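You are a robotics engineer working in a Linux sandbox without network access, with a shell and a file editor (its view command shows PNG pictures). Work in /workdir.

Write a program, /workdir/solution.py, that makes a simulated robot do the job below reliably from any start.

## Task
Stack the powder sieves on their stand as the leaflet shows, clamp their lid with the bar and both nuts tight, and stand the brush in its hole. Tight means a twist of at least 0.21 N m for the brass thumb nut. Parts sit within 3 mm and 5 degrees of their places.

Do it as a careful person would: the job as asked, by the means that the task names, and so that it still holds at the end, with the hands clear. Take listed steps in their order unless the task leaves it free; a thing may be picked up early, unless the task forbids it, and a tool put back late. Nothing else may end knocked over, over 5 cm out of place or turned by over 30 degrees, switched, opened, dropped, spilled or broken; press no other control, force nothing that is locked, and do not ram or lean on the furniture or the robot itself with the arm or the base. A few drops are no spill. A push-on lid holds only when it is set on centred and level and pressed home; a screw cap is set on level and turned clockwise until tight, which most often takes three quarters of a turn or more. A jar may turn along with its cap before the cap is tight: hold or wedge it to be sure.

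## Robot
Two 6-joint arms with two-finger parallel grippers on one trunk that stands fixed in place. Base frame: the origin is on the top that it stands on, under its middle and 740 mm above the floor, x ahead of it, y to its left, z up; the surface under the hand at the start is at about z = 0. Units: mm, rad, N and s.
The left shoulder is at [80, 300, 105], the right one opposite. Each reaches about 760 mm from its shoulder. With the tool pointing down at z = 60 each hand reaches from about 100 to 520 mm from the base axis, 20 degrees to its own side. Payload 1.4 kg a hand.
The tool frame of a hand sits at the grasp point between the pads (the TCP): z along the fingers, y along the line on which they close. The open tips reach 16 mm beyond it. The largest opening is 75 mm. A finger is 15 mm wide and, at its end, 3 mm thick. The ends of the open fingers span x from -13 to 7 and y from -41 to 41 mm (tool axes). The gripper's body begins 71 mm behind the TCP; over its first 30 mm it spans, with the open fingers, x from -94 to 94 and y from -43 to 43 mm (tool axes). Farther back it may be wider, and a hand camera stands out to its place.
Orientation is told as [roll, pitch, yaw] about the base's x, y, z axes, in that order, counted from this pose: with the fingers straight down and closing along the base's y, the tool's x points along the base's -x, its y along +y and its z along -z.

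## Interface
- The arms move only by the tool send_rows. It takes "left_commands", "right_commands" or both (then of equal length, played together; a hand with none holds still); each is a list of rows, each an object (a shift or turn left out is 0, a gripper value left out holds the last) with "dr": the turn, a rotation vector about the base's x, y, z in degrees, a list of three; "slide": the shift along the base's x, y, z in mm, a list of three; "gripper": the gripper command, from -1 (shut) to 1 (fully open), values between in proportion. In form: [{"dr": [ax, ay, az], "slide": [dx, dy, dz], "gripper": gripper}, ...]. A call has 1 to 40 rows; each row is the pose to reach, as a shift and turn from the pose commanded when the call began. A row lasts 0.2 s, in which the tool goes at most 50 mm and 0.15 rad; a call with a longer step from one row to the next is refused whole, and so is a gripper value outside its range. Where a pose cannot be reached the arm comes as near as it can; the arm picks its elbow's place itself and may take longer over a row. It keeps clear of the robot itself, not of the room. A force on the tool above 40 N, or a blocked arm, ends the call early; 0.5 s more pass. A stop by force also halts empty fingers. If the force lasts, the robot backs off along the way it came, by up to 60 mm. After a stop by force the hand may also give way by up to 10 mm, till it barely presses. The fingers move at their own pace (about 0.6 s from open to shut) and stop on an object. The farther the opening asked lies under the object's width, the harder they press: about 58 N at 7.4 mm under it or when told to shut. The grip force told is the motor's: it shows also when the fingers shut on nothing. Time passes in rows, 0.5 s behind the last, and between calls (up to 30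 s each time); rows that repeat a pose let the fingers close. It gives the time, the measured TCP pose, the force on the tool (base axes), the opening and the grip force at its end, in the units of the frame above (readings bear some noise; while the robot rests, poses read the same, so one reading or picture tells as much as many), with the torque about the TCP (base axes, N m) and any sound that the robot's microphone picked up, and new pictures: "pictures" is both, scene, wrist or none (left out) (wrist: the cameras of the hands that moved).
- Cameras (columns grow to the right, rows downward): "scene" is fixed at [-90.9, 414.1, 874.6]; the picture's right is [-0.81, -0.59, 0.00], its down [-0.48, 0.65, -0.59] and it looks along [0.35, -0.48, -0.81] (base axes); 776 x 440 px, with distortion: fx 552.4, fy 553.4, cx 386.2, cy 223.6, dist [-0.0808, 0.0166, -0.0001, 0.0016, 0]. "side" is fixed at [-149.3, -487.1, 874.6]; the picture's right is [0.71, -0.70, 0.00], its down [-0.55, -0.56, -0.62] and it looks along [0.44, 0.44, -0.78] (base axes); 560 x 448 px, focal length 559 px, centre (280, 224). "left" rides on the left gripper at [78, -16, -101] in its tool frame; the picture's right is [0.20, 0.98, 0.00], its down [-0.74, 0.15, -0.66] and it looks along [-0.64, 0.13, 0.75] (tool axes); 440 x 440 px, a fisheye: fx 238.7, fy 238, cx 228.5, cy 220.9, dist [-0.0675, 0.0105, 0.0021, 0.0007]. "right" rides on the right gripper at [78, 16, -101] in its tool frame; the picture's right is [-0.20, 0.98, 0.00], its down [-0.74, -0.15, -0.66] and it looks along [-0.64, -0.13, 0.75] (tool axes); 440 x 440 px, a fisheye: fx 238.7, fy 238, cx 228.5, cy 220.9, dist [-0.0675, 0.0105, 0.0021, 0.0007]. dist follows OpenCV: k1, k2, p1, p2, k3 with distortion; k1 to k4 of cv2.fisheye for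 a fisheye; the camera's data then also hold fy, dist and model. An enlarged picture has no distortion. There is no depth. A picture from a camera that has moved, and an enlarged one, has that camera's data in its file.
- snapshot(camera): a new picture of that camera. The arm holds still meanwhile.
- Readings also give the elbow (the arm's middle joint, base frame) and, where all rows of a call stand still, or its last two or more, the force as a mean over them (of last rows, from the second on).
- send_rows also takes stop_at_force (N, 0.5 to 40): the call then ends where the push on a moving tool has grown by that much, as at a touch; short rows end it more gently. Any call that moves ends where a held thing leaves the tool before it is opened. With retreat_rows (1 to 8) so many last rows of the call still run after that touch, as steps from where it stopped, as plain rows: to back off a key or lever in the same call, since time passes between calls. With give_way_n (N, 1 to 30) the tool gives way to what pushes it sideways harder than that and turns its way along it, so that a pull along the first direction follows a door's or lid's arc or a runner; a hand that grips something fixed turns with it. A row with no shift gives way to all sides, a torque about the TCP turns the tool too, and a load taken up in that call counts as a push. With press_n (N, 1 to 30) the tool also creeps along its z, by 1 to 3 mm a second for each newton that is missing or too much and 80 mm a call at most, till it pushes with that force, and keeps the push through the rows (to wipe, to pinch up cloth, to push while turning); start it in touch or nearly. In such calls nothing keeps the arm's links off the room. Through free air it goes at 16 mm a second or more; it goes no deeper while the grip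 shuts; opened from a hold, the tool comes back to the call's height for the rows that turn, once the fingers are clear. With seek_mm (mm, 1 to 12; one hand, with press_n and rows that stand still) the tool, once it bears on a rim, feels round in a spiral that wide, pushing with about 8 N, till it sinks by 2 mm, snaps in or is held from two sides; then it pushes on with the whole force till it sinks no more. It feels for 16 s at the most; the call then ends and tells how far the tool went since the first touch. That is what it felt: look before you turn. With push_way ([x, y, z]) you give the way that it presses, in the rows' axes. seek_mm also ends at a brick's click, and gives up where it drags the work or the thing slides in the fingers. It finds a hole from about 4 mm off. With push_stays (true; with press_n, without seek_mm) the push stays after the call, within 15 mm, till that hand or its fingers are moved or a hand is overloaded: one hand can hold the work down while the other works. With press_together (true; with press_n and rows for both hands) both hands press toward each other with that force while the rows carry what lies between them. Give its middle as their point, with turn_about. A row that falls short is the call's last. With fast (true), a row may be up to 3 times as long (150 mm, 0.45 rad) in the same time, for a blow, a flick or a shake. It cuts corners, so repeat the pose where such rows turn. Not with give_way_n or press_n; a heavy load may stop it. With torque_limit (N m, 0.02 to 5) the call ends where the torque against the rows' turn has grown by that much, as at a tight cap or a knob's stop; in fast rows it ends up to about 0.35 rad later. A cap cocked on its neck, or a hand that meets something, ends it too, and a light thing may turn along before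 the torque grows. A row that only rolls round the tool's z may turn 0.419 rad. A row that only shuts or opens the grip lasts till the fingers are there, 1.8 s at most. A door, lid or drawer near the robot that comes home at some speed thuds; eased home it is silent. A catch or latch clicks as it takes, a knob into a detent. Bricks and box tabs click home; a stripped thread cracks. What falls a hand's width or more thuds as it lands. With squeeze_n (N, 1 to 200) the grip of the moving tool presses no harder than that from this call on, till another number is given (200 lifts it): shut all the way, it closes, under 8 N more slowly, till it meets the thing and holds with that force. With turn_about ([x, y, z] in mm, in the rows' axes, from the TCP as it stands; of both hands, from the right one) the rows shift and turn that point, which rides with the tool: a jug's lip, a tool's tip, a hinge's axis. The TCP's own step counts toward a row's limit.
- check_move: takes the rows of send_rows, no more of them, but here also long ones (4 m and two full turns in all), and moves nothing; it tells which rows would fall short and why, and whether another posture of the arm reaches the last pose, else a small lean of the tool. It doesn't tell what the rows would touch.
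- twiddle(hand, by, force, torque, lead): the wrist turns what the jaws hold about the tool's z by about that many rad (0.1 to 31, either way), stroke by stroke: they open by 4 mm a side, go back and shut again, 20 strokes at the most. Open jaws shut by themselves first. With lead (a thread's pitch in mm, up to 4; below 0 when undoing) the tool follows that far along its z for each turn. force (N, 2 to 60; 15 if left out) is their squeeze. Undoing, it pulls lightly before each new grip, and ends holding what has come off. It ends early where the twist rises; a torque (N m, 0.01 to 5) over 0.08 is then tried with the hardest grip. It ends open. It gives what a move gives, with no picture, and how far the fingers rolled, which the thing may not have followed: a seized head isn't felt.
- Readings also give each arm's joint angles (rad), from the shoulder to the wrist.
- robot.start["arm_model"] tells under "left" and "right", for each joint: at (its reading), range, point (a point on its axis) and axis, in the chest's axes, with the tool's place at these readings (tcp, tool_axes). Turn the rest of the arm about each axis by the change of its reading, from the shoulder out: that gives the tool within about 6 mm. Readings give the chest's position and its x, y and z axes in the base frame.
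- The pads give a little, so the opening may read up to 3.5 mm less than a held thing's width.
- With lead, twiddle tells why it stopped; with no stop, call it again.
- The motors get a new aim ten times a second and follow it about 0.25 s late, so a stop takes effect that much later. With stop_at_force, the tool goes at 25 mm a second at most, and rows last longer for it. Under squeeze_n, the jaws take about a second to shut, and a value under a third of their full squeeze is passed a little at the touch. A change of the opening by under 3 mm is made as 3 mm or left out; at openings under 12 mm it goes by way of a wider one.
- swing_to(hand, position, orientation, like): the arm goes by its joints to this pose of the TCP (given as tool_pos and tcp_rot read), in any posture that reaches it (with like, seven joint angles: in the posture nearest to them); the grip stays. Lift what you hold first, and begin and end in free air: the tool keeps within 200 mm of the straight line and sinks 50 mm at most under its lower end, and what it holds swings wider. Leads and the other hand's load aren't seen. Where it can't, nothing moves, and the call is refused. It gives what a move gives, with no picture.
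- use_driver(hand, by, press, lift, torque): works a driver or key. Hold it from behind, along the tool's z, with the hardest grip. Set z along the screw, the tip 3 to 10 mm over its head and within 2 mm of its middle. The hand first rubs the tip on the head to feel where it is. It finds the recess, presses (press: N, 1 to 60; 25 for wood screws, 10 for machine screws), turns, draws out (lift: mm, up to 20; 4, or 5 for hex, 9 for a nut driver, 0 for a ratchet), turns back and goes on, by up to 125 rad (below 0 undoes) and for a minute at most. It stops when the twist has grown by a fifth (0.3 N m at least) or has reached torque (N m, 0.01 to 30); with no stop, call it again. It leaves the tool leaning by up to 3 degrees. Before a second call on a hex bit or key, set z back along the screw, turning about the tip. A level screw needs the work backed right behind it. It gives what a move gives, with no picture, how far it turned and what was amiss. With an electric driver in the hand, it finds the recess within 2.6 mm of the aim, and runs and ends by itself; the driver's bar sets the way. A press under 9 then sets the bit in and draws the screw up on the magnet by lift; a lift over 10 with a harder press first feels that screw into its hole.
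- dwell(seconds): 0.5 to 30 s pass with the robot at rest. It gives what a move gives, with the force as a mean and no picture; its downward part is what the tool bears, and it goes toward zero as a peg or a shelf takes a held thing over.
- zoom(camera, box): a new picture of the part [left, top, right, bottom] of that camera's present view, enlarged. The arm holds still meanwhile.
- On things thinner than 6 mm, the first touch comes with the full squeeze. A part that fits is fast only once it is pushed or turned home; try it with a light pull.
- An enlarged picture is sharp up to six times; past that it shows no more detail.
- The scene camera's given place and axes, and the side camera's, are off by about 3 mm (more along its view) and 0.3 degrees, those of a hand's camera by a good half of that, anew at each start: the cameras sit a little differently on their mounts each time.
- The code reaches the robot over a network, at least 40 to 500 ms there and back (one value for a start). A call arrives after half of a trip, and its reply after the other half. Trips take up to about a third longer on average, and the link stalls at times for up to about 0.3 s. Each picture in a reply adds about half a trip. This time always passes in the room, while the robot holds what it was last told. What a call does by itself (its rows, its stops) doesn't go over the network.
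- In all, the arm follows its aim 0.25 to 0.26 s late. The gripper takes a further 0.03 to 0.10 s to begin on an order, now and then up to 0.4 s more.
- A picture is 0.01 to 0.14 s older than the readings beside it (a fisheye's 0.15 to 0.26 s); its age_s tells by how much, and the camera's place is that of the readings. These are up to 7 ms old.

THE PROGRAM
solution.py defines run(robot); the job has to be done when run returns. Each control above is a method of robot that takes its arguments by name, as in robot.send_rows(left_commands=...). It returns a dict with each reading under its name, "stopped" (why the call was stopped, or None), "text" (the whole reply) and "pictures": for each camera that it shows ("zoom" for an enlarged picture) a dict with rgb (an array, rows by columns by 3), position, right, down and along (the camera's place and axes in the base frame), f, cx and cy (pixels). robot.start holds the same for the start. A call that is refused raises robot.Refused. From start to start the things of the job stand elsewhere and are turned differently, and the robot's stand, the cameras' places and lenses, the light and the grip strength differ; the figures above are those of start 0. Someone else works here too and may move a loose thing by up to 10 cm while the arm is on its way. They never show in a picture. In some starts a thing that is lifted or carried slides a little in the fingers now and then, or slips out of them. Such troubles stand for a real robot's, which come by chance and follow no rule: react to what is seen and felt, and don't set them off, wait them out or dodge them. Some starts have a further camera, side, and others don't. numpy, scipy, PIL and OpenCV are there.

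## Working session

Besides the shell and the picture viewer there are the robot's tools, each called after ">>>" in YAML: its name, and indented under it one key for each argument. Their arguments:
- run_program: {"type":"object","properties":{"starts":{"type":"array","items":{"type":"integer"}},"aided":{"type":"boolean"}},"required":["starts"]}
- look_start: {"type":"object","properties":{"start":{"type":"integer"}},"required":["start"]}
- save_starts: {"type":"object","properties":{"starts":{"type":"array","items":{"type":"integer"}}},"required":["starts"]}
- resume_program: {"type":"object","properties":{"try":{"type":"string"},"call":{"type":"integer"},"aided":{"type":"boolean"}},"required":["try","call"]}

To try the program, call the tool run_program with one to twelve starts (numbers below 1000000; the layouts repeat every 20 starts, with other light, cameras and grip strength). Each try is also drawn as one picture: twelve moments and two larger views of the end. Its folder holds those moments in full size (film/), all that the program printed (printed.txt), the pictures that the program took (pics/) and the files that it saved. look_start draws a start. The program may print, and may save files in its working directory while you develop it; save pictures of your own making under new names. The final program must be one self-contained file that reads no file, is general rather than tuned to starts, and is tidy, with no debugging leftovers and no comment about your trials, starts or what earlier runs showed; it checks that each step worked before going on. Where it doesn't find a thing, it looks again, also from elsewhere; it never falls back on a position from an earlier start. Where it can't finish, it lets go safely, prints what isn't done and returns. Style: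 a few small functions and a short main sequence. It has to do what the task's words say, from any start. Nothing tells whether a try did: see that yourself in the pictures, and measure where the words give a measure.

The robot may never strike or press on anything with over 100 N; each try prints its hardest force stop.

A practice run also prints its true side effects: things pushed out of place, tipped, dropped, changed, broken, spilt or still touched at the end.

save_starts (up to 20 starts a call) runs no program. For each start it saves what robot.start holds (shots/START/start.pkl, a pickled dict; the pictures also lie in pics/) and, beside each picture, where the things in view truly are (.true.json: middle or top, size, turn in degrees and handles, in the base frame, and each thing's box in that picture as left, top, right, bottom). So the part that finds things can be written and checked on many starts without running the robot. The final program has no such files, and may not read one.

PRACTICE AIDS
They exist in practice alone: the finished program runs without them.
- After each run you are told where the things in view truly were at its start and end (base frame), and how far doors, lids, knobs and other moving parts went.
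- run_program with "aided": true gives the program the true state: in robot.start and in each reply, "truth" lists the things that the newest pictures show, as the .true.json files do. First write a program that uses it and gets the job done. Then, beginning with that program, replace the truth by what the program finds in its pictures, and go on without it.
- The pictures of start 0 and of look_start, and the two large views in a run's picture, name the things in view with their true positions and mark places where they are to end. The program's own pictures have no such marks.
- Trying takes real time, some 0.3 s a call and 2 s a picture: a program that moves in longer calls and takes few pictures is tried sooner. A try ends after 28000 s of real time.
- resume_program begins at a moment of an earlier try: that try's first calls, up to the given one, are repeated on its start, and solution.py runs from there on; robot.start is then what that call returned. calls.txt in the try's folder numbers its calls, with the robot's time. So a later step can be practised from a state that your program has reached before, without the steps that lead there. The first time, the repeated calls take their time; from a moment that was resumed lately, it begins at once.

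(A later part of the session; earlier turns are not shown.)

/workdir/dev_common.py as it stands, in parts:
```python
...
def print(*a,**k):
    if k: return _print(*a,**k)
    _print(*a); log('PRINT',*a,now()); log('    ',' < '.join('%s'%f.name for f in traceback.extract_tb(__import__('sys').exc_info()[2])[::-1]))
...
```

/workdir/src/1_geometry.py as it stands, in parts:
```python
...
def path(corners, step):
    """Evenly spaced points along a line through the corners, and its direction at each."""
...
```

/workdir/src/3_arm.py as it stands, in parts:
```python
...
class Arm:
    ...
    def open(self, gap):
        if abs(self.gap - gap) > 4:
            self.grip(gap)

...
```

View /workdir/v/m108.png

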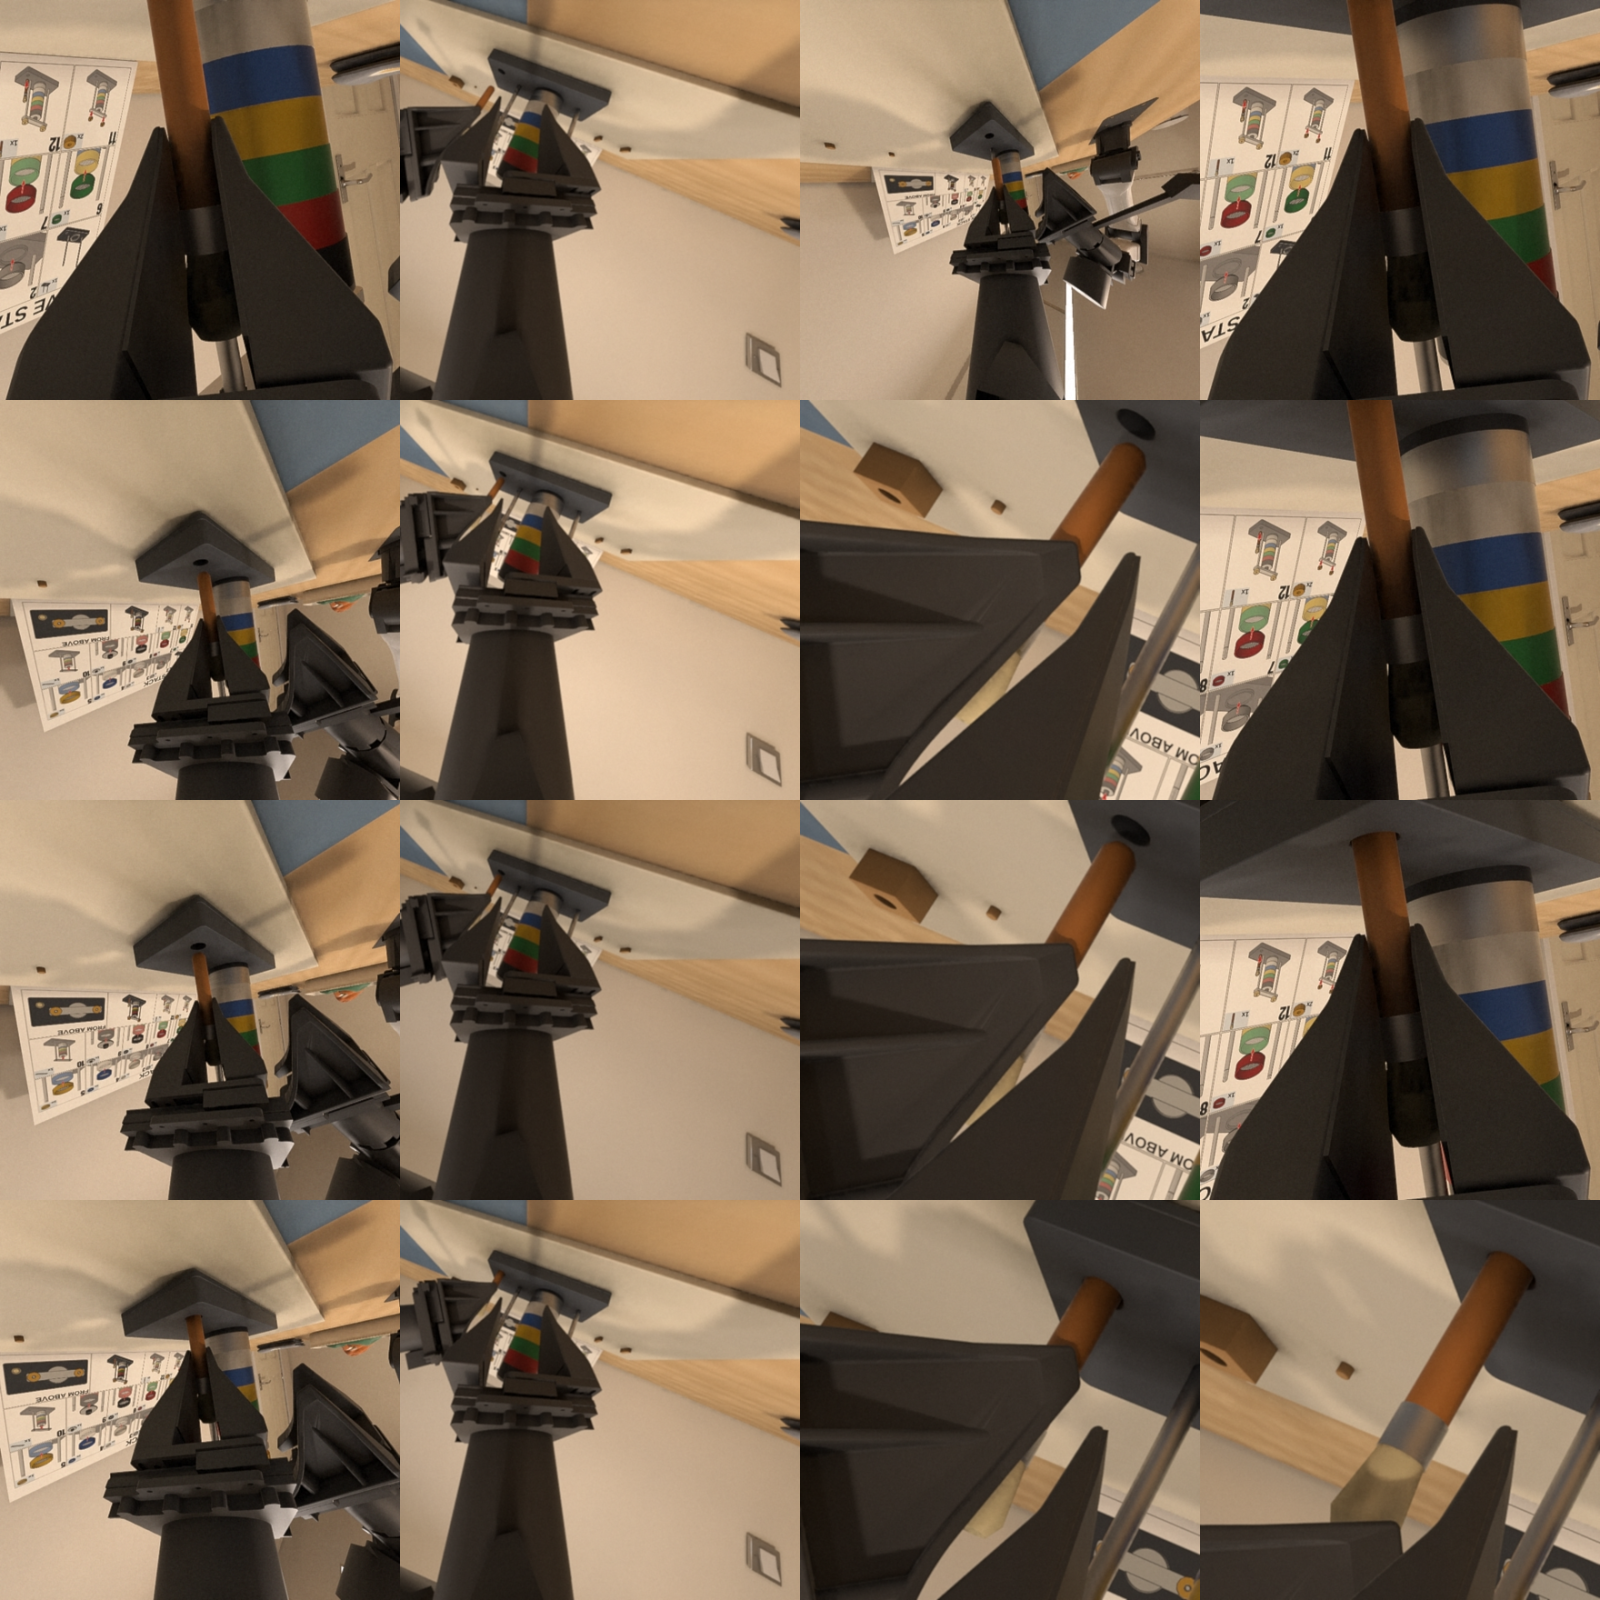

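```bash
cd /workdir; cat acc.py; grep -E "fused|let go|DONE|plan" runs/037_start40/log.txt | sed -n 1,45p | cut -c1-190
```

```text
import sys,re,glob,numpy as np
names=['pan','white','blue','yellow','green','red','black','lid']
E={n:[] for n in names}
for path in sys.argv[1:]:
    L=open(path).read().split('\n'); row=[]
    for n in names:
        i=[k for k,l in enumerate(L) if l.startswith('DONE '+n+' ')]
        if not i: continue
        seg=L[:i[0]]
        f=[l for l in seg if l.startswith('  fused')][-1]; s=[l for l in seg if ' see ' in l][-1]; p=[l for l in seg if l.startswith(' plan')][-1]
        num=lambda t:np.array(list(map(float,t.split())))
        fu=num(re.search(r'fused \[(.*?)\]',f).group(1)); 
        m=re.search(r'TRUE \w+ \[(.*?)\]',s)
        if not m: row.append('   ?   '); continue
        tr=num(m.group(1)); se=num(re.search(r' at \[(.*?)\]',s).group(1))
        side=re.search(r"\('(\w)",p).group(1)
        row.append('%s %2d,%2d(%4.1f,%4.1f)'%(side,tr[0],tr[1],fu[0],fu[1])); E[n].append([tr[0],tr[1]*(1 if side=='l' else -1),fu[0],fu[1]*(1 if side=='l' else -1),np.hypot(*tr[:2])])
    print(path.split('/')[1][:11].ljust(11),'|'.join(row))
np.set_printoptions(precision=2,suppress=True)
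for n in names: a=np.array(E[n]); print(n.ljust(7),a.mean(0),a.std(0),a[:,4].max())
 plan pan [-94.3 -75.1   9.5] t26 route ('left', (0, 0, 26), 35, -132, 2, 19, (0, 3, 11)) [t132 c84 cpu37 06:43]
  fused [-0.9 -1.3 55.4  0.6  0.4 -0. ] TRUE pan [-1. -1. 57.] t1 y-29 F [ 1.3 -4.5  0. ]
  fused [-1.  -0.7 42.5 -0.1  0.3 -0. ] TRUE pan [-1. -1. 44.] t0 y-29 F [ 0.1 -0.8 -1.6]
  fused [ 0.7 -0.2 34.7 -0.1  0.1 -0. ] TRUE pan [ 1.  0. 36.] t0 y-29 F [-1.2 -0.2  0.7]
  let go [t232 c154 cpu48 06:45]
DONE pan [t248 c162 cpu51 06:45]
 plan white [ -0.8 174.9  12.1] t0 route ('right', (0, 0, 26), 5, 164, 2, 19, (0, 5, 13)) [t248 c163 cpu54 06:46]
  fused [ 1.9  0.7 74.3 -0.2  0.8 -0. ] TRUE white [ 2.  1. 75.] t1 y6 F [ 0.1 -1.  -0.4]
  fused [ 0.6 -0.6 62.2 -0.3  0.2 -0.1] TRUE white [ 1.  0. 64.] t0 y6 F [ 0.4 -1.8 -1.7]
  fused [ 0.1  0.2 52.6 -0.1  0.2  0.1] TRUE white [ 0.  1. 54.] t0 y6 F [-0.9 -0.2  0.4]
  let go [t336 c221 cpu62 06:47]
DONE white [t352 c228 cpu66 06:48]
 plan blue [  44.7 -305.6   12.3] t1 route ('right', (0, 0, 26), 5, 59, 2, 19, (0, 5, 13)) [t352 c229 cpu69 06:48]
  fused [-0.1  2.7 95.7  0.2  0.3  0.1] TRUE blue [ 0.  3. 97.] t0 y30 F [-0.4  0.7 -2.2]
  fused [ 0.1  0.3 83.5  0.2  0.1  0. ] TRUE blue [ 0.  1. 85.] t0 y30 F [-1.6 -2.2 -1.7]
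  fused [ 1.4  0.4 73.1  0.4  0.1 -0.1] TRUE blue [ 1.  1. 74.] t0 y30 F [-1.   0.4  1.3]
  fused [ 1.  -1.  73.3 -0.2  0.  -0.3] TRUE blue [ 1. -1. 75.] t0 y30 F [-0.8  0.  -0.7]
  fused [ 0.8 -0.6 73.2 -0.1  0.1 -0.2] TRUE blue [ 1.  0. 75.] t0 y30 F [1.8 3.  1.3]
  let go [t442 c295 cpu79 06:50]
DONE blue [t456 c302 cpu83 06:50]
 plan yellow [ 57.  267.1  12.1] t0 route ('left', (0, 0, 26), 35, -15, 2, 17, (-14, 3, 11)) [t456 c303 cpu85 06:50]
  fused [  1.2  -1.  116.   -0.   -0.8 -15.2] TRUE yellow [  1.  -1. 118.] t1 y-170 F [-1.3  4.3 -2.5]
  fused [  0.9   0.1 102.5   0.2  -0.6 -15. ] TRUE yellow [  1.   0. 104.] t1 y-170 F [ 1.5 -4.1  1.2]
  fused [  0.6   1.2  92.8   0.1  -0.4 -14.9] TRUE yellow [ 0.  1. 94.] t1 y-169 F [ 0.4 -3.8  4.6]
  fused [ -0.5   0.3  92.6   0.1  -0.1 -15.1] TRUE yellow [-1.  0. 94.] t0 y-169 F [-0.7  2.3 -1.5]
  let go [t544 c370 cpu95 06:52]
DONE yellow [t559 c378 cpu98 06:53]
 plan green [ 105.1 -102.3   12.3] t1 route ('right', (0, 0, 26), 12, 29, 2, 19, (0, 5, 12)) [t559 c379 cpu100 06:53]
  fused [ -0.1   2.3 136.    0.5  -0.    0.2] TRUE green [  0.   2. 138.] t1 y179 F [-1.1 -0.3 -0.3]
  fused [  0.4  -0.3 122.5   0.1  -0.1   0. ] TRUE green [  1.   0. 124.] t0 y179 F [-0.4 -0.8 -0.3]
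  fused [  0.8  -0.4 112.3   0.2   0.   -0.1] TRUE green [  1.   0. 114.] t0 y179 F [1.7 3.2 5.7]
  let go [t630 c428 cpu108 06:54]
DONE green [t643 c435 cpu110 06:55]
 plan red [-130.2  176.1   -0.8] t0 route ('right', (0, 0, 26), 12, -179, 2, 17, (14, 3, 12)) [t643 c436 cpu112 06:55]
 plan red [-130.5  187.5   -2.4] t0 route ('right', (0, 0, 26), 12, 29, 2, 16, (14, 3, 12)) [t735 c483 cpu134 06:57]
  fused [  1.6  -0.  156.5  -0.6  -0.3  15. ] TRUE red [  2.   0. 158.] t1 y-51 F [ 0.  -1.6  0.2]
  fused [  0.2  -0.  142.   -0.3   0.   14.9] TRUE red [  0.   0. 144.] t0 y-51 F [-0.3  0.5 -1. ]
  fused [ -0.3   0.2 132.7  -0.2   0.   15.3] TRUE red [  0.   0. 134.] t0 y-51 F [2.1 3.1 3.4]
  let go [t829 c551 cpu140 06:58]
DONE red [t842 c558 cpu143 06:58]
 plan black [144.1  -7.   12.1] t0 route ('right', (0, 0, 26), 12, 60, 2, 18, (59, 2, 12)) [t842 c559 cpu144 06:58]
  fused [  1.3  -1.  174.9   0.    0.7  60.1] TRUE black [  0.   0. 176.] t0 y-16 F [2.4 3.1 3.2]
  fused [  1.3  -0.6 161.9  -0.3   0.5  60. ] TRUE black [  0.   1. 163.] t1 y-16 F [3.3 2.2 2.9]
  fused [  0.1   0.6 153.2   0.1   0.3  60.1] TRUE black [ -2.   2. 154.] t1 y-16 F [2.1 3.6 2.2]
  let go [t918 c615 cpu153 07:00]
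```

```bash
cd /workdir; ls runs/037_start40 | grep -v '^o[0-9]' ; ls runs/037_start40/pics | sed 's/^[0-9]*_//' | sort | uniq -c; cat runs/037_start40/printed.txt | cut -c1-300 | head; python3 acc.py runs/037_*/log.txt runs/035_*/log.txt 2>&1 | cut -c1-200
```

```text
calls.txt
film
film.png
log.txt
pics
printed.txt
solution.py
state_bar.pkl
state_black.pkl
state_blue.pkl
state_brush.pkl
state_green.pkl
state_left_nut.pkl
state_lid.pkl
state_pan.pkl
state_red.pkl
state_right_nut.pkl
state_tightening_the_nuts.pkl
state_white.pkl
state_yellow.pkl
     10 left.json
     10 left.png
     15 right.json
     15 right.png
     11 scene.json
     11 scene.png
      1 side.json
      1 side.png
    317 zoom.json
    317 zoom.png
red: injected drop
lid: injected drop
037_start40 l  1, 0( 0.7,-0.2)|r  0, 1( 0.1, 0.2)|r  1, 0( 0.8,-0.6)|l -1, 0(-0.5, 0.3)|r  1, 0( 0.8,-0.4)|r  0, 0(-0.3, 0.2)|r -1, 2( 0.1, 0.6)|r  0, 1(-0.5, 0.1)
037_start41 l  1, 0( 0.7,-0.1)|l  0, 0( 0.1, 0.1)|r  0,-1(-0.0,-1.2)|l  0, 1(-0.0, 1.2)|r  2, 1( 1.2, 0.2)|r  0, 0(-0.3,-0.1)|r  0, 0(-1.1, 0.4)|l  0, 0( 0.2,-0.5)
037_start43 l  0, 0(-0.2, 0.3)|l -1, 0(-0.3,-0.4)|r  0, 1(-0.6, 1.0)|l -1, 1(-0.3, 1.1)|r  0, 0(-0.4, 0.1)|l  0, 0(-0.0,-0.2)|l  0, 0( 0.6, 0.1)|l  0,-1( 0.0,-0.9)
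037_start44 l  1, 0(-0.2,-0.4)|l  1,-1( 0.8,-0.9)|r  0, 0( 0.3, 0.8)|l  0, 1( 0.5, 0.7)|r  0, 0(-0.4,-0.4)|l  0, 1( 0.5, 0.4)|l  0, 1( 0.1, 0.1)|r  2, 1(-0.3, 0.3)
037_start45 l  0, 0( 0.3,-0.1)|l  1, 1( 0.8, 0.5)|r  1, 0( 0.3,-0.6)|l  0, 1( 0.0, 0.7)|r  0, 0(-0.1,-0.2)|l  0, 0( 0.4, 0.4)|l  1,-1( 0.6,-0.5)|l  0,-1( 0.5,-1.0)
037_start48 r  0,-1( 0.1,-0.9)|l  0, 0( 0.1,-0.2)|r  0,-1(-0.2,-1.1)|l  0, 0( 0.2, 0.7)|l  0, 1( 0.2, 0.6)|l  0, 0( 0.1,-0.2)|l -1, 0(-0.1, 0.5)|l  0, 0( 0.4, 0.2)
037_start49 r  0,-1( 0.2,-0.7)|r  0, 0(-0.1,-0.2)|r  0,-1( 0.0,-1.1)|l  0, 0(-0.6,-0.1)|r  1, 0( 0.3,-0.5)|l  0, 1( 0.1, 1.2)|l -2, 0(-0.2, 0.7)|l  0, 0(-0.7,-0.1)
037_start53 r  1, 0( 0.3,-0.6)|r  0,-1( 0.3,-1.0)|r  0,-1( 0.1,-0.8)|l  0, 1(-0.1, 0.8)|l  1, 0( 1.0,-0.4)|l -1, 0(-0.7,-0.1)|l -2,-1(-0.6,-0.5)|l  0, 1( 0.5, 0.3)
037_start55 l  0, 0( 0.9,-0.4)|r  1, 0( 0.7,-0.1)|r  0, 1( 0.2, 0.5)|l  0, 1(-0.1, 0.6)|r  1, 0( 0.1,-0.1)|r  1, 0( 0.5,-0.3)|r  0, 1( 0.4, 0.0)|r -1, 0(-0.5,-0.6)
037_start56 l  0, 0( 0.4, 0.4)|r  0, 0( 0.3,-0.0)|r  1, 0( 1.0,-0.5)|l  0, 1( 0.1, 0.5)|r  0, 0(-0.1,-0.1)|r  0, 0( 0.2,-0.5)|r  1, 0( 0.6,-0.5)|r  1, 1( 0.8, 0.5)
037_start58 r  1, 0( 0.3,-0.2)|l  0, 1( 0.5, 0.5)|r  1, 1( 0.1, 0.4)|l  0, 1( 0.7, 0.8)|r  1, 0( 0.2, 0.0)|l  1, 1( 0.4, 0.7)|l  1, 0( 0.3, 0.3)|r  1, 1( 0.2, 0.4)
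037_start59 r  1, 0( 0.5,-0.1)|l  1, 1( 0.9, 0.3)|r  1,-1( 0.5,-0.8)|l  0, 1( 0.1, 0.6)|l  0, 1( 0.3, 1.0)|r  0, 1(-0.3, 1.0)|l -1,-1(-0.5,-0.3)|r  0, 2( 0.5, 1.0)
035_start20 l  0, 1( 0.2, 0.6)|r  0, 0(-0.3,-0.6)|r  0, 0( 0.1,-0.1)|r  1,-1(-0.1,-0.8)|r  0, 0( 0.0, 0.1)|r  0, 0(-0.6, 0.0)|r -2, 2(-0.7, 0.9)|r  1, 1( 0.8, 0.7)
035_start21 l  0, 1( 0.2, 0.5)|l  1, 1( 1.0, 0.6)|r  0, 0(-0.2,-0.5)|l  1, 1( 1.0, 0.4)|r  0, 0(-0.1,-0.3)|l -1, 0(-0.6,-0.0)|r  0, 1( 0.3, 0.9)|l  1, 1( 0.6, 0.4)
035_start22 r  1, 0( 0.4, 0.2)|l  0, 0( 0.2, 0.5)|r  0, 0(-0.3,-0.1)|l  0, 1( 0.2, 0.7)|r  0,-1( 0.1,-0.9)|l  0, 1( 0.6, 0.8)|r  0, 1(-0.1,-0.0)|l -1, 0(-0.6,-0.3)
035_start25 l  0, 0(-0.1,-0.2)|l  0, 0( 0.3,-0.3)|r  1, 0( 0.8,-0.0)|l  1, 1( 0.6, 0.6)|l  0, 1( 0.3, 1.1)|r  0, 1( 0.1, 1.0)|l  0, 1(-0.2, 1.2)|l  1, 1( 0.7, 0.8)
035_start26 r  0, 0( 0.3,-0.7)|l  1, 1( 0.7, 0.5)|r  1, 0( 0.6,-0.5)|l  0, 0(-0.5, 0.2)|l  0, 0(-0.1,-0.0)|l  0, 0(-0.1, 0.3)|l -2,-1(-1.2,-0.3)|l  0, 0(-0.1, 0.4)
035_start27 r  1, 0( 0.5,-0.7)|l  0, 1( 0.1, 0.6)|r  1, 1( 0.6, 0.6)|l  1, 1( 0.5, 1.0)|r  0, 1(-0.3, 0.3)|r  0, 0(-0.4,-0.6)|l  0, 1(-0.0, 0.4)|l  0, 0(-0.3, 0.0)
035_start30 r  1, 0( 0.4,-0.3)|l  1, 0( 0.8,-0.1)|r  0, 0( 0.1,-0.9)|l -1, 0(-1.1, 0.3)|r  6, 0( 3.8,-1.3)|l  4, 0( 3.4,-1.5)|l  7, 1( 3.7,-0.3)|l  5,-1( 3.6,-2.1)
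035_start31 l  1, 0( 0.7,-0.3)|l  0, 0( 0.6, 0.2)|r  1, 0( 1.0,-0.5)|l -1, 0(-0.8,-0.2)|r  0, 0(-0.6,-0.3)|l -1, 0(-0.6, 0.3)|r  1, 0( 0.4, 0.4)|r  1, 0( 1.0,-0.1)
035_start32 l -1, 0(-0.6, 0.2)|l  0, 1(-0.2, 0.3)|r  1, 0( 0.4,-0.6)|l  1, 0( 0.6, 0.0)|l  1, 0( 0.7,-0.3)|l  0, 0( 0.3, 0.1)|l -1,-1(-0.1,-0.5)|l  0,-1( 0.7,-0.9)
035_start34 r  0, 1(-0.2,-0.2)|r  1, 0( 0.8,-0.2)|r  1, 0( 0.5,-0.4)|l  0, 0(-0.3, 0.3)|r  1, 0( 0.1,-0.4)|l  0, 1( 0.1, 0.5)|r  0, 0(-0.5,-0.1)|r  0, 0( 0.0,-0.3)
035_start37 r  1, 0( 0.5,-0.4)|r  0, 0( 0.2,-0.4)|r  0, 1(-0.5, 0.4)|l -1, 0(-0.4, 0.2)|r  1, 0( 0.9,-0.1)|l  1, 0( 0.7,-0.3)|l  0, 1(-0.3, 0.4)|r  1, 0( 0.5, 0.1)
035_start39 r  1, 0( 0.4,-0.3)|l  0, 0( 0.7, 0.1)|r  1, 0( 0.8, 0.3)|l  0, 0( 0.4, 0.1)|l  0, 0( 0.4, 0.4)|r  0, 1( 0.4,-0.0)|l  0, 0( 0.5, 0.2)|r -1, 0(-0.4, 0.6)
pan     [0.46 0.12 0.28 0.22 0.75] [0.58 0.44 0.34 0.38 0.43] 1.0
white   [0.29 0.25 0.38 0.19 0.67] [0.54 0.6  0.39 0.4  0.59] 1.4142135623730951
blue    [0.5  0.   0.27 0.26 0.84] [0.5  0.65 0.44 0.62 0.45] 1.4142135623730951
yellow  [0.   0.58 0.   0.51 0.88] [0.65 0.49 0.5  0.36 0.48] 1.4142135623730951
green   [0.67 0.08 0.35 0.28 0.88] [1.25 0.49 0.85 0.44 1.21] 6.0
red     [0.17 0.08 0.16 0.07 0.73] [0.94 0.57 0.79 0.59 0.85] 4.0
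black   [-0.04 -0.29  0.08 -0.05  1.41] [1.74 0.89 0.9  0.51 1.39] 7.0710678118654755
lid     [ 0.46 -0.33  0.32 -0.27  1.1 ] [1.19 0.75 0.84 0.63 1.04] 5.0990195135927845
```

```bash
cd /workdir; python3 - <<'E'
import glob,os,re
P='runs/038_start108/'
calls=[l.split() for l in open(P+'calls.txt')]
z=[(int(c[0]),float(c[1])) for c in calls if c[3]=='zoom']
pics=sorted(int(os.path.basename(p).split('_')[0]) for p in glob.glob(P+'pics/*_zoom.png'))
print(len(z),len(pics))
sel=[(c,t,p) for (c,t),p in zip(z,pics) if 640<t<1130]
print(sel)
import cv2,numpy as np
ims=[]
for c,t,p in sel:
    im=cv2.resize(cv2.imread(P+'pics/%03d_zoom.png'%p),(160,160)); cv2.putText(im,'%d'%c,(2,14),0,0.5,(0,255,255),2); ims.append(im)
while len(ims)%11: ims.append(ims[0]*0)
cv2.imwrite('v/m108.png',np.vstack([np.hstack(ims[i:i+11]) for i in range(0,len(ims),11)]))
E
```

```text
282 282
[(478, 649.1, 527), (480, 651.0, 529), (493, 666.0, 542), (499, 676.6, 549), (519, 712.4, 570), (526, 719.8, 577), (541, 742.7, 592), (548, 756.2, 600), (549, 756.6, 601), (550, 757.0, 602), (558, 766.7, 610), (559, 767.2, 611), (560, 768.2, 612), (561, 768.6, 613), (568, 775.9, 620), (569, 776.4, 621), (570, 776.8, 622), (571, 777.2, 623), (579, 786.2, 631), (580, 786.5, 632), (581, 787.4, 633), (582, 787.8, 634), (585, 791.9, 638), (602, 816.9, 655), (605, 819.9, 658), (613, 834.4, 667), (620, 844.7, 674), (621, 845.1, 675), (622, 846.0, 676), (630, 854.7, 684), (631, 855.0, 685), (632, 856.0, 686), (633, 856.5, 687), (636, 859.6, 690), (637, 859.9, 691), (638, 860.8, 692), (639, 861.2, 693), (644, 867.1, 698), (645, 867.6, 699), (646, 868.6, 700), (647, 869.1, 701), (650, 873.1, 704), (666, 898.8, 721), (669, 902.0, 724), (676, 911.0, 731), (685, 922.8, 741), (686, 923.3, 742), (687, 924.4, 743), (704, 942.9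, 760), (705, 943.5, 761), (706, 944.5, 762), (707, 945.5, 763), (714, 953.1, 770), (715, 953.6, 771), (716, 954.6, 772), (717, 955.6, 773), (723, 962.6, 779), (724, 963.2, 780), (725, 964.2, 781), (726, 965.2, 782), (729, 969.6, 785), (746, 995.3, 803), (749, 998.2, 806), (756, 1007.0, 813), (764, 1023.0, 821), (765, 1023.6, 822), (766, 1024.6, 823), (778, 1038.4, 836), (779, 1039.0, 837), (780, 1040.0, 838), (781, 1040.4, 839), (788, 1047.4, 846), (789, 1048.0, 847), (790, 1049.0, 848), (791, 1049.4, 849), (799, 1060.4, 857), (800, 1060.9, 858), (801, 1061.9, 859), (802, 1062.3, 860), (805, 1066.7, 863), (822, 1090.7, 881), (825, 1093.8, 884), (836, 1107.1, 895), (843, 1118.6, 902), (844, 1118.9, 903), (845, 1120.0, 904)]
```

View /workdir/v/m108.png

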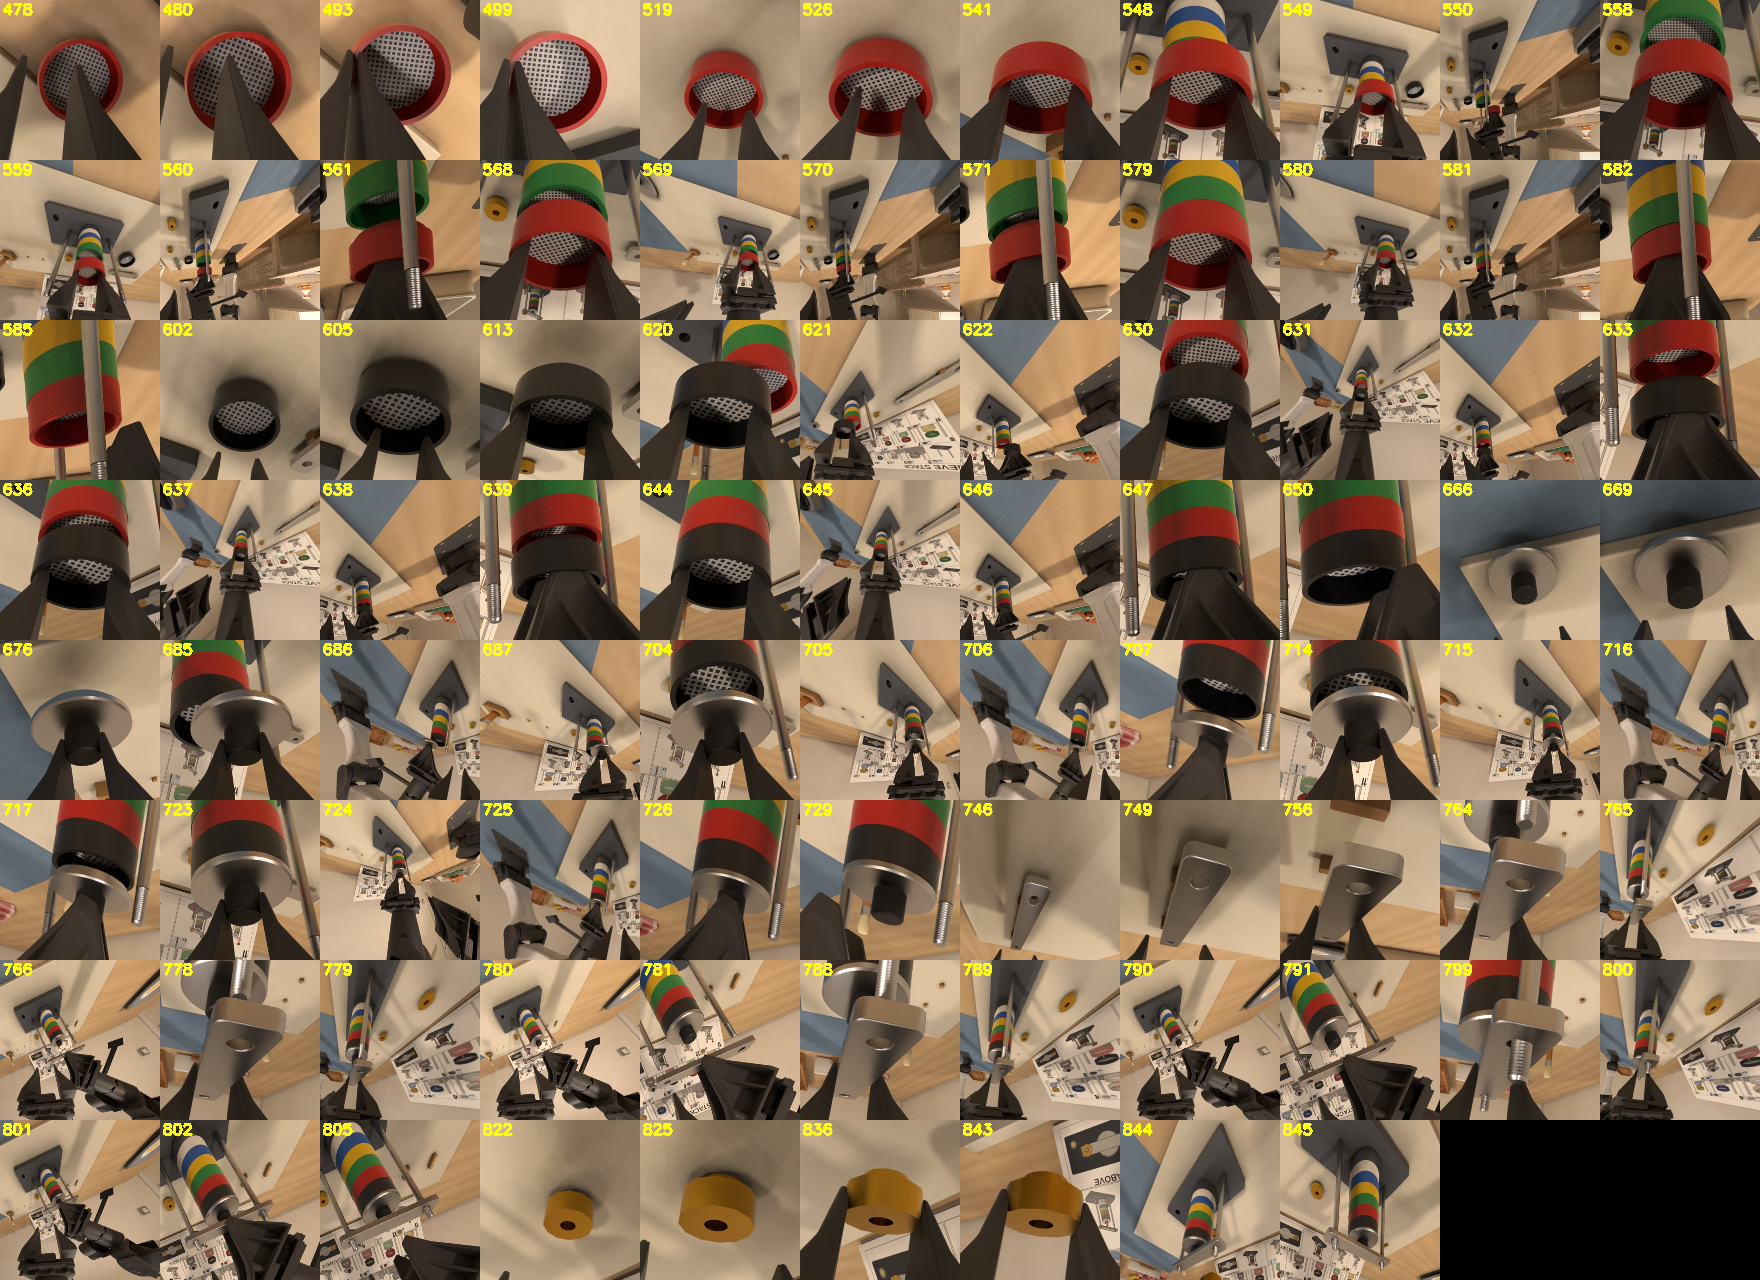

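```bash
cd /workdir; cat > solution.py <<'E'
def run(robot):
    for cam in ('scene','left','right'):
        r=robot.snapshot(camera=cam)
        print(cam,[(t['name'].split()[0][:5],*t['centre'],t['tilt'],t['yaw']) for t in r['truth'] if 'sieve' in t['name'] or 'bar' in t['name'] or 'nut' in t['name']])
        break
E
```

```text
(no output)
```

>>> resume_program:
  try: "038_start108"
  call: 740
  aided: true

```text
start 108: the program ran to its end; ended at 985 s after 1 calls; force stops 0; side effects: none; picture: runs/039_start108/film.png
truly, at the start (base frame, mm): steel sieve pan middle [302.0, -86.0, 25.0], turned 70.0 degrees; white powder sieve middle [207.0, 384.0, 22.0], turned 158.0 degrees; blue powder sieve middle [341.0, -226.0, 25.0], turned -42.0 degrees; yellow powder sieve middle [317.0, 390.0, 20.0], turned -93.0 degrees; green powder sieve middle [453.0, 54.0, 25.0], turned 28.0 degrees; red powder sieve middle [166.0, 280.0, 19.0], turned -71.0 degrees; black powder sieve middle [340.0, 230.0, 25.0], turned -90.0 degrees; sieve lid middle [207.0, -208.0, 25.0], turned -15.0 degrees; clamp bar middle [420.0, 270.0, 28.0], turned -90.0 degrees; sieve brush middle [420.0, -208.0, 61.0], turned -90.0 degrees; brass thumb nut middle [428.0, 121.0, 20.0], turned 94.0 degrees; brass thumb nut middle [385.0, 15.0, 20.0], turned 98.0 degrees; cream work board middle [350.0, 60.0, 17.0], turned -90.0 degrees; sieve stand middle [280.0, 60.0, 117.0], turned -90.0 degrees; divider middle [315.0, -550.0, 34.0], turned 0.0 degrees; slotted block middle [315.0, -550.0, 10.0], turned 0.0 degrees
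truly, at the end (base frame, mm): steel sieve pan middle [280.0, 75.0, 47.0], turned 70.0 degrees; white powder sieve middle [281.0, 75.0, 67.0], turned 33.0 degrees; blue powder sieve middle [280.0, 75.0, 87.0], turned 18.0 degrees; yellow powder sieve middle [281.0, 75.0, 107.0], turned -121.0 degrees; green powder sieve middle [280.0, 75.0, 127.0], turned 102.0 degrees; red powder sieve middle [280.0, 76.0, 147.0], turned 33.0 degrees; black powder sieve middle [280.0, 75.0, 167.0], turned -75.0 degrees; sieve lid middle [280.0, 76.0, 187.0], turned 30.0 degrees; clamp bar middle [420.0, 270.0, 28.0], turned -90.0 degrees; sieve brush middle [420.0, -208.0, 61.0], turned -90.0 degrees; brass thumb nut middle [428.0, 121.0, 20.0], turned 94.0 degrees; brass thumb nut middle [385.0, 15.0, 20.0], turned 98.0 degrees; divider middle [315.0, -550.0, 34.0], turned 0.0 degrees; slotted block middle [315.0, -550.0, 10.0], turned 0.0 degrees; sieve stand middle [280.0, 60.0, 117.0], turned -90.0 degrees; cream work board middle [350.0, 60.0, 17.0], turned -90.0 degrees
scene [('steel', 280.0, 75.0, 47.0, 0, 70.0), ('white', 281.0, 75.0, 67.0, 0, 33.0), ('blue', 280.0, 75.0, 87.0, 0, 18.0), ('yello', 281.0, 75.0, 107.0, 0, -121.0), ('green', 280.0, 75.0, 127.0, 0, 102.0), ('red', 280.0, 76.0, 147.0, 0, 33.0), ('black', 280.0, 75.0, 167.0, 0, -75.0), ('sieve', 280.0, 76.0, 187.0, 0, 30.0), ('clamp', 420.0, 270.0, 28.0, 0, -90.0), ('sieve', 420.0, -208.0, 61.0, 0, -90.0), ('brass', 428.0, 121.0, 20.0, 0, 94.0), ('brass', 385.0, 15.0, 20.0, 0, 98.0), ('sieve', 280.0, 60.0, 117.0, 0, -90.0)]
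```

```bash
cd /workdir; sed -n '955,1012p' runs/038_start108/calls.txt | awk '{printf "%s:%s:%s ",$1,$2,substr($4,1,4)}'; cat > solution.py <<'E'
def run(robot):
    robot.snapshot(camera='scene')
E
```

```text
955:1253.2:send 956:1254.2:send 957:1255.3:send 958:1256.4:send 959:1257.5:send 960:1259.5:send 961:1259.7:zoom 962:1260.0:zoom 963:1260.5:zoom 964:1260.9:zoom 965:1262.7:send 966:1264.8:send 967:1265.0:zoom 968:1265.5:chec 969:1278.4:chec 970:1283.3:send 971:1283.5:chec 972:1283.9:chec 973:1289.0:send 974:1289.2:chec 975:1289.6:chec 976:1292.7:send 977:1293.8:send 978:1294.0:zoom 979:1295.6:send 980:1296.7:send 981:1297.8:send 982:1298.8:send 983:1299.0:zoom 984:1300.4:send 985:1301.9:send 986:1302.1:chec 987:1302.7:chec 988:1307.4:send 989:1308.5:send 990:1308.6:zoom 991:1310.1:send 992:1311.2:send 993:1312.2:send 994:1312.4:zoom 995:1313.7:send 996:1315.1:send 997:1316.2:send 998:1317.3:send 999:1318.2:send 1000:1321.0:send 1001:1322.1:send 1002:1323.1:send 1003:1323.3:zoom 1004:1323.8:zoom 1005:1325.1:send 1006:1329.2:send 1007:1330.3:send 1008:1330.4:zoom 1009:1331.0:zoom 1010:1332.2:send 1011:1333.2:send 1012:1334.3:send 
```

>>> resume_program:
  try: "038_start108"
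  call: 1009
  aided: true

```text
start 108: the program ran to its end; ended at 1332 s after 1 calls; force stops 0; side effects: none; picture: runs/040_start108/film.png
truly, at the start (base frame, mm): steel sieve pan middle [302.0, -86.0, 25.0], turned 70.0 degrees; white powder sieve middle [207.0, 384.0, 22.0], turned 158.0 degrees; blue powder sieve middle [341.0, -226.0, 25.0], turned -42.0 degrees; yellow powder sieve middle [317.0, 390.0, 20.0], turned -93.0 degrees; green powder sieve middle [453.0, 54.0, 25.0], turned 28.0 degrees; red powder sieve middle [166.0, 280.0, 19.0], turned -71.0 degrees; black powder sieve middle [340.0, 230.0, 25.0], turned -90.0 degrees; sieve lid middle [207.0, -208.0, 25.0], turned -15.0 degrees; clamp bar middle [420.0, 270.0, 28.0], turned -90.0 degrees; sieve brush middle [420.0, -208.0, 61.0], turned -90.0 degrees; brass thumb nut middle [428.0, 121.0, 20.0], turned 94.0 degrees; brass thumb nut middle [385.0, 15.0, 20.0], turned 98.0 degrees; cream work board middle [350.0, 60.0, 17.0], turned -90.0 degrees; sieve stand middle [280.0, 60.0, 117.0], turned -90.0 degrees; divider middle [315.0, -550.0, 34.0], turned 0.0 degrees; slotted block middle [315.0, -550.0, 10.0], turned 0.0 degrees
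truly, at the end (base frame, mm): steel sieve pan middle [280.0, 75.0, 47.0], turned 70.0 degrees; white powder sieve middle [281.0, 75.0, 67.0], turned 33.0 degrees; blue powder sieve middle [280.0, 75.0, 87.0], turned 18.0 degrees; yellow powder sieve middle [280.0, 75.0, 107.0], turned -121.0 degrees; green powder sieve middle [280.0, 75.0, 127.0], turned 102.0 degrees; red powder sieve middle [280.0, 76.0, 147.0], turned 33.0 degrees; black powder sieve middle [280.0, 75.0, 167.0], turned -75.0 degrees; sieve lid middle [280.0, 76.0, 187.0], turned 30.0 degrees; clamp bar middle [279.0, 74.0, 205.0], turned 90.0 degrees; sieve brush middle [420.0, -208.0, 61.0], turned -90.0 degrees; brass thumb nut middle [280.0, 130.0, 223.0], turned 105.0 degrees; brass thumb nut middle [280.0, 20.0, 223.0], turned 44.0 degrees; sieve stand middle [280.0, 60.0, 117.0], turned -90.0 degrees; cream work board middle [350.0, 60.0, 17.0], turned -90.0 degrees; leaflet middle [628.0, 97.0, 133.0], turned -91.0 degrees
```

```bash
cd /workdir; sed -n '1010,1250p' runs/038_start108/calls.txt | awk '{printf "%s:%d%s ",$1,$2,($4=="send_rows"?"":substr($4,1,2))}'
```

```text
1010:1332 1011:1333 1012:1334 1013:1335 1014:1337 1015:1338 1016:1340 1017:1342 1018:1343 1019:1345 1020:1346 1021:1348 1022:1352 1023:1353 1024:1354 1025:1355 1026:1357 1027:1359 1028:1360 1029:1362 1030:1364 1031:1365 1032:1366 1033:1371 1034:1372 1035:1373 1036:1374 1037:1375 1038:1376 1039:1377 1040:1379 1041:1380 1042:1382 1043:1384 1044:1385 1045:1387 1046:1388 1047:1392 1048:1393 1049:1395 1050:1396 1051:1398 1052:1400 1053:1401 1054:1403 1055:1404 1056:1408 1057:1409 1058:1411 1059:1412 1060:1413 1061:1415 1062:1417 1063:1418 1064:1420 1065:1422 1066:1423 1067:1427 1068:1428 1069:1429 1070:1431 1071:1432 1072:1434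 1073:1435 1074:1437 1075:1439 1076:1440 1077:1441 1078:1445 1079:1447 1080:1448 1081:1450 1082:1452 1083:1454 1084:1455 1085:1457 1086:1459 1087:1463 1088:1464 1089:1465 1090:1467 1091:1469 1092:1471 1093:1472 1094:1474 1095:1476 1096:1477 1097:1481 1098:1482 1099:1483 1100:1484 1101:1486 1102:1488 1103:1490 1104:1491 1105:1493 1106:1495 1107:1496 1108:1500 1109:1502 1110:1503 1111:1505 1112:1507 1113:1508 1114:1510 1115:1512 1116:1513 1117:1517 1118:1519 1119:1520 1120:1522 1121:1524 1122:1525 1123:1527 1124:1529 1125:1530 1126:1534 1127:1536 1128:1537 1129:1538 1130:1540 1131:1541 1132:1543 1133:1545 1134:1546 1135:1548 1136:1552 1137:1553 1138:1554 1139:1556 1140:1558 1141:1559 1142:1561 1143:1563 1144:1564 1145:1568 1146:1570 1147:1571 1148:1573 1149:1574 1150:1576 1151:1578 1152:1579 1153:1580 1154:1585 1155:1586 1156:1587 1157:1589 1158:1591 1159:1592 1160:1594 1161:1596 1162:1597 1163:1601 1164:1602 1165:1604 1166:1605 1167:1607 1168:1609 1169:1610 1170:1612 1171:1613 1172:1617 1173:1618 1174:1620 1175:1622 1176:1623 1177:1625 1178:1627 1179:1628 1180:1630 1181:1634 1182:1635 1183:1636 1184:1637 1185:1639 1186:1640 1187:1642 1188:1644 1189:1645 1190:1647 1191:1648 1192:1652 1193:1654 1194:1655 1195:1657 1196:1658 1197:1660 1198:1662 1199:1664 1200:1665 1201:1669 1202:1670 1203:1672 1204:1674 1205:1675 1206:1677 1207:1679 1208:1680 1209:1681 1210:1686 1211:1687 1212:1688 1213:1690 1214:1691 1215:1693 1216:1695 1217:1697 1218:1698 1219:1701 1220:1702 1221:1703 1222:1704 1223:1705 1224:1707 1225:1709 1226:1710 1227:1712 1228:1712ch 1229:1712ch 1230:1716 1231:1716ch 1232:1716ch 1233:1721 1234:1722ch 1235:1724 1236:1724ch 1237:1724ch 1238:1729 1239:1730 1240:1732 1241:1733 1242:1734 1243:1735 1244:1736 1245:1736zo 1246:1738 1247:1739 1248:1740 1249:1740zo 1250:1742 
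```

>>> resume_program:
  try: "038_start108"
  call: 1180
  aided: true

```text
start 108: the program ran to its end; ended at 1630 s after 1 calls; force stops 0; side effects: none; picture: runs/041_start108/film.png
truly, at the start (base frame, mm): steel sieve pan middle [302.0, -86.0, 25.0], turned 70.0 degrees; white powder sieve middle [207.0, 384.0, 22.0], turned 158.0 degrees; blue powder sieve middle [341.0, -226.0, 25.0], turned -42.0 degrees; yellow powder sieve middle [317.0, 390.0, 20.0], turned -93.0 degrees; green powder sieve middle [453.0, 54.0, 25.0], turned 28.0 degrees; red powder sieve middle [166.0, 280.0, 19.0], turned -71.0 degrees; black powder sieve middle [340.0, 230.0, 25.0], turned -90.0 degrees; sieve lid middle [207.0, -208.0, 25.0], turned -15.0 degrees; clamp bar middle [420.0, 270.0, 28.0], turned -90.0 degrees; sieve brush middle [420.0, -208.0, 61.0], turned -90.0 degrees; brass thumb nut middle [428.0, 121.0, 20.0], turned 94.0 degrees; brass thumb nut middle [385.0, 15.0, 20.0], turned 98.0 degrees; cream work board middle [350.0, 60.0, 17.0], turned -90.0 degrees; sieve stand middle [280.0, 60.0, 117.0], turned -90.0 degrees; divider middle [315.0, -550.0, 34.0], turned 0.0 degrees; slotted block middle [315.0, -550.0, 10.0], turned 0.0 degrees
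truly, at the end (base frame, mm): steel sieve pan middle [279.0, 76.0, 47.0], turned 69.0 degrees; white powder sieve middle [280.0, 76.0, 67.0], turned 32.0 degrees; blue powder sieve middle [280.0, 76.0, 87.0], turned 16.0 degrees; yellow powder sieve middle [280.0, 77.0, 107.0], turned -122.0 degrees; green powder sieve middle [279.0, 77.0, 127.0], turned 101.0 degrees; red powder sieve middle [279.0, 77.0, 147.0], turned 32.0 degrees; black powder sieve middle [278.0, 77.0, 167.0], turned -76.0 degrees; sieve lid middle [278.0, 77.0, 187.0], turned 29.0 degrees; clamp bar middle [280.0, 75.0, 205.0], turned 89.0 degrees; sieve brush middle [420.0, -208.0, 61.0], turned -90.0 degrees; brass thumb nut middle [280.0, 131.0, 218.0], turned 23.0 degrees; brass thumb nut middle [278.0, 21.0, 218.0], turned -20.0 degrees; sieve stand middle [279.0, 61.0, 117.0], turned -91.0 degrees; cream work board middle [350.0, 60.0, 17.0], turned -90.0 degrees; leaflet middle [628.0, 97.0, 133.0], turned -91.0 degrees
```

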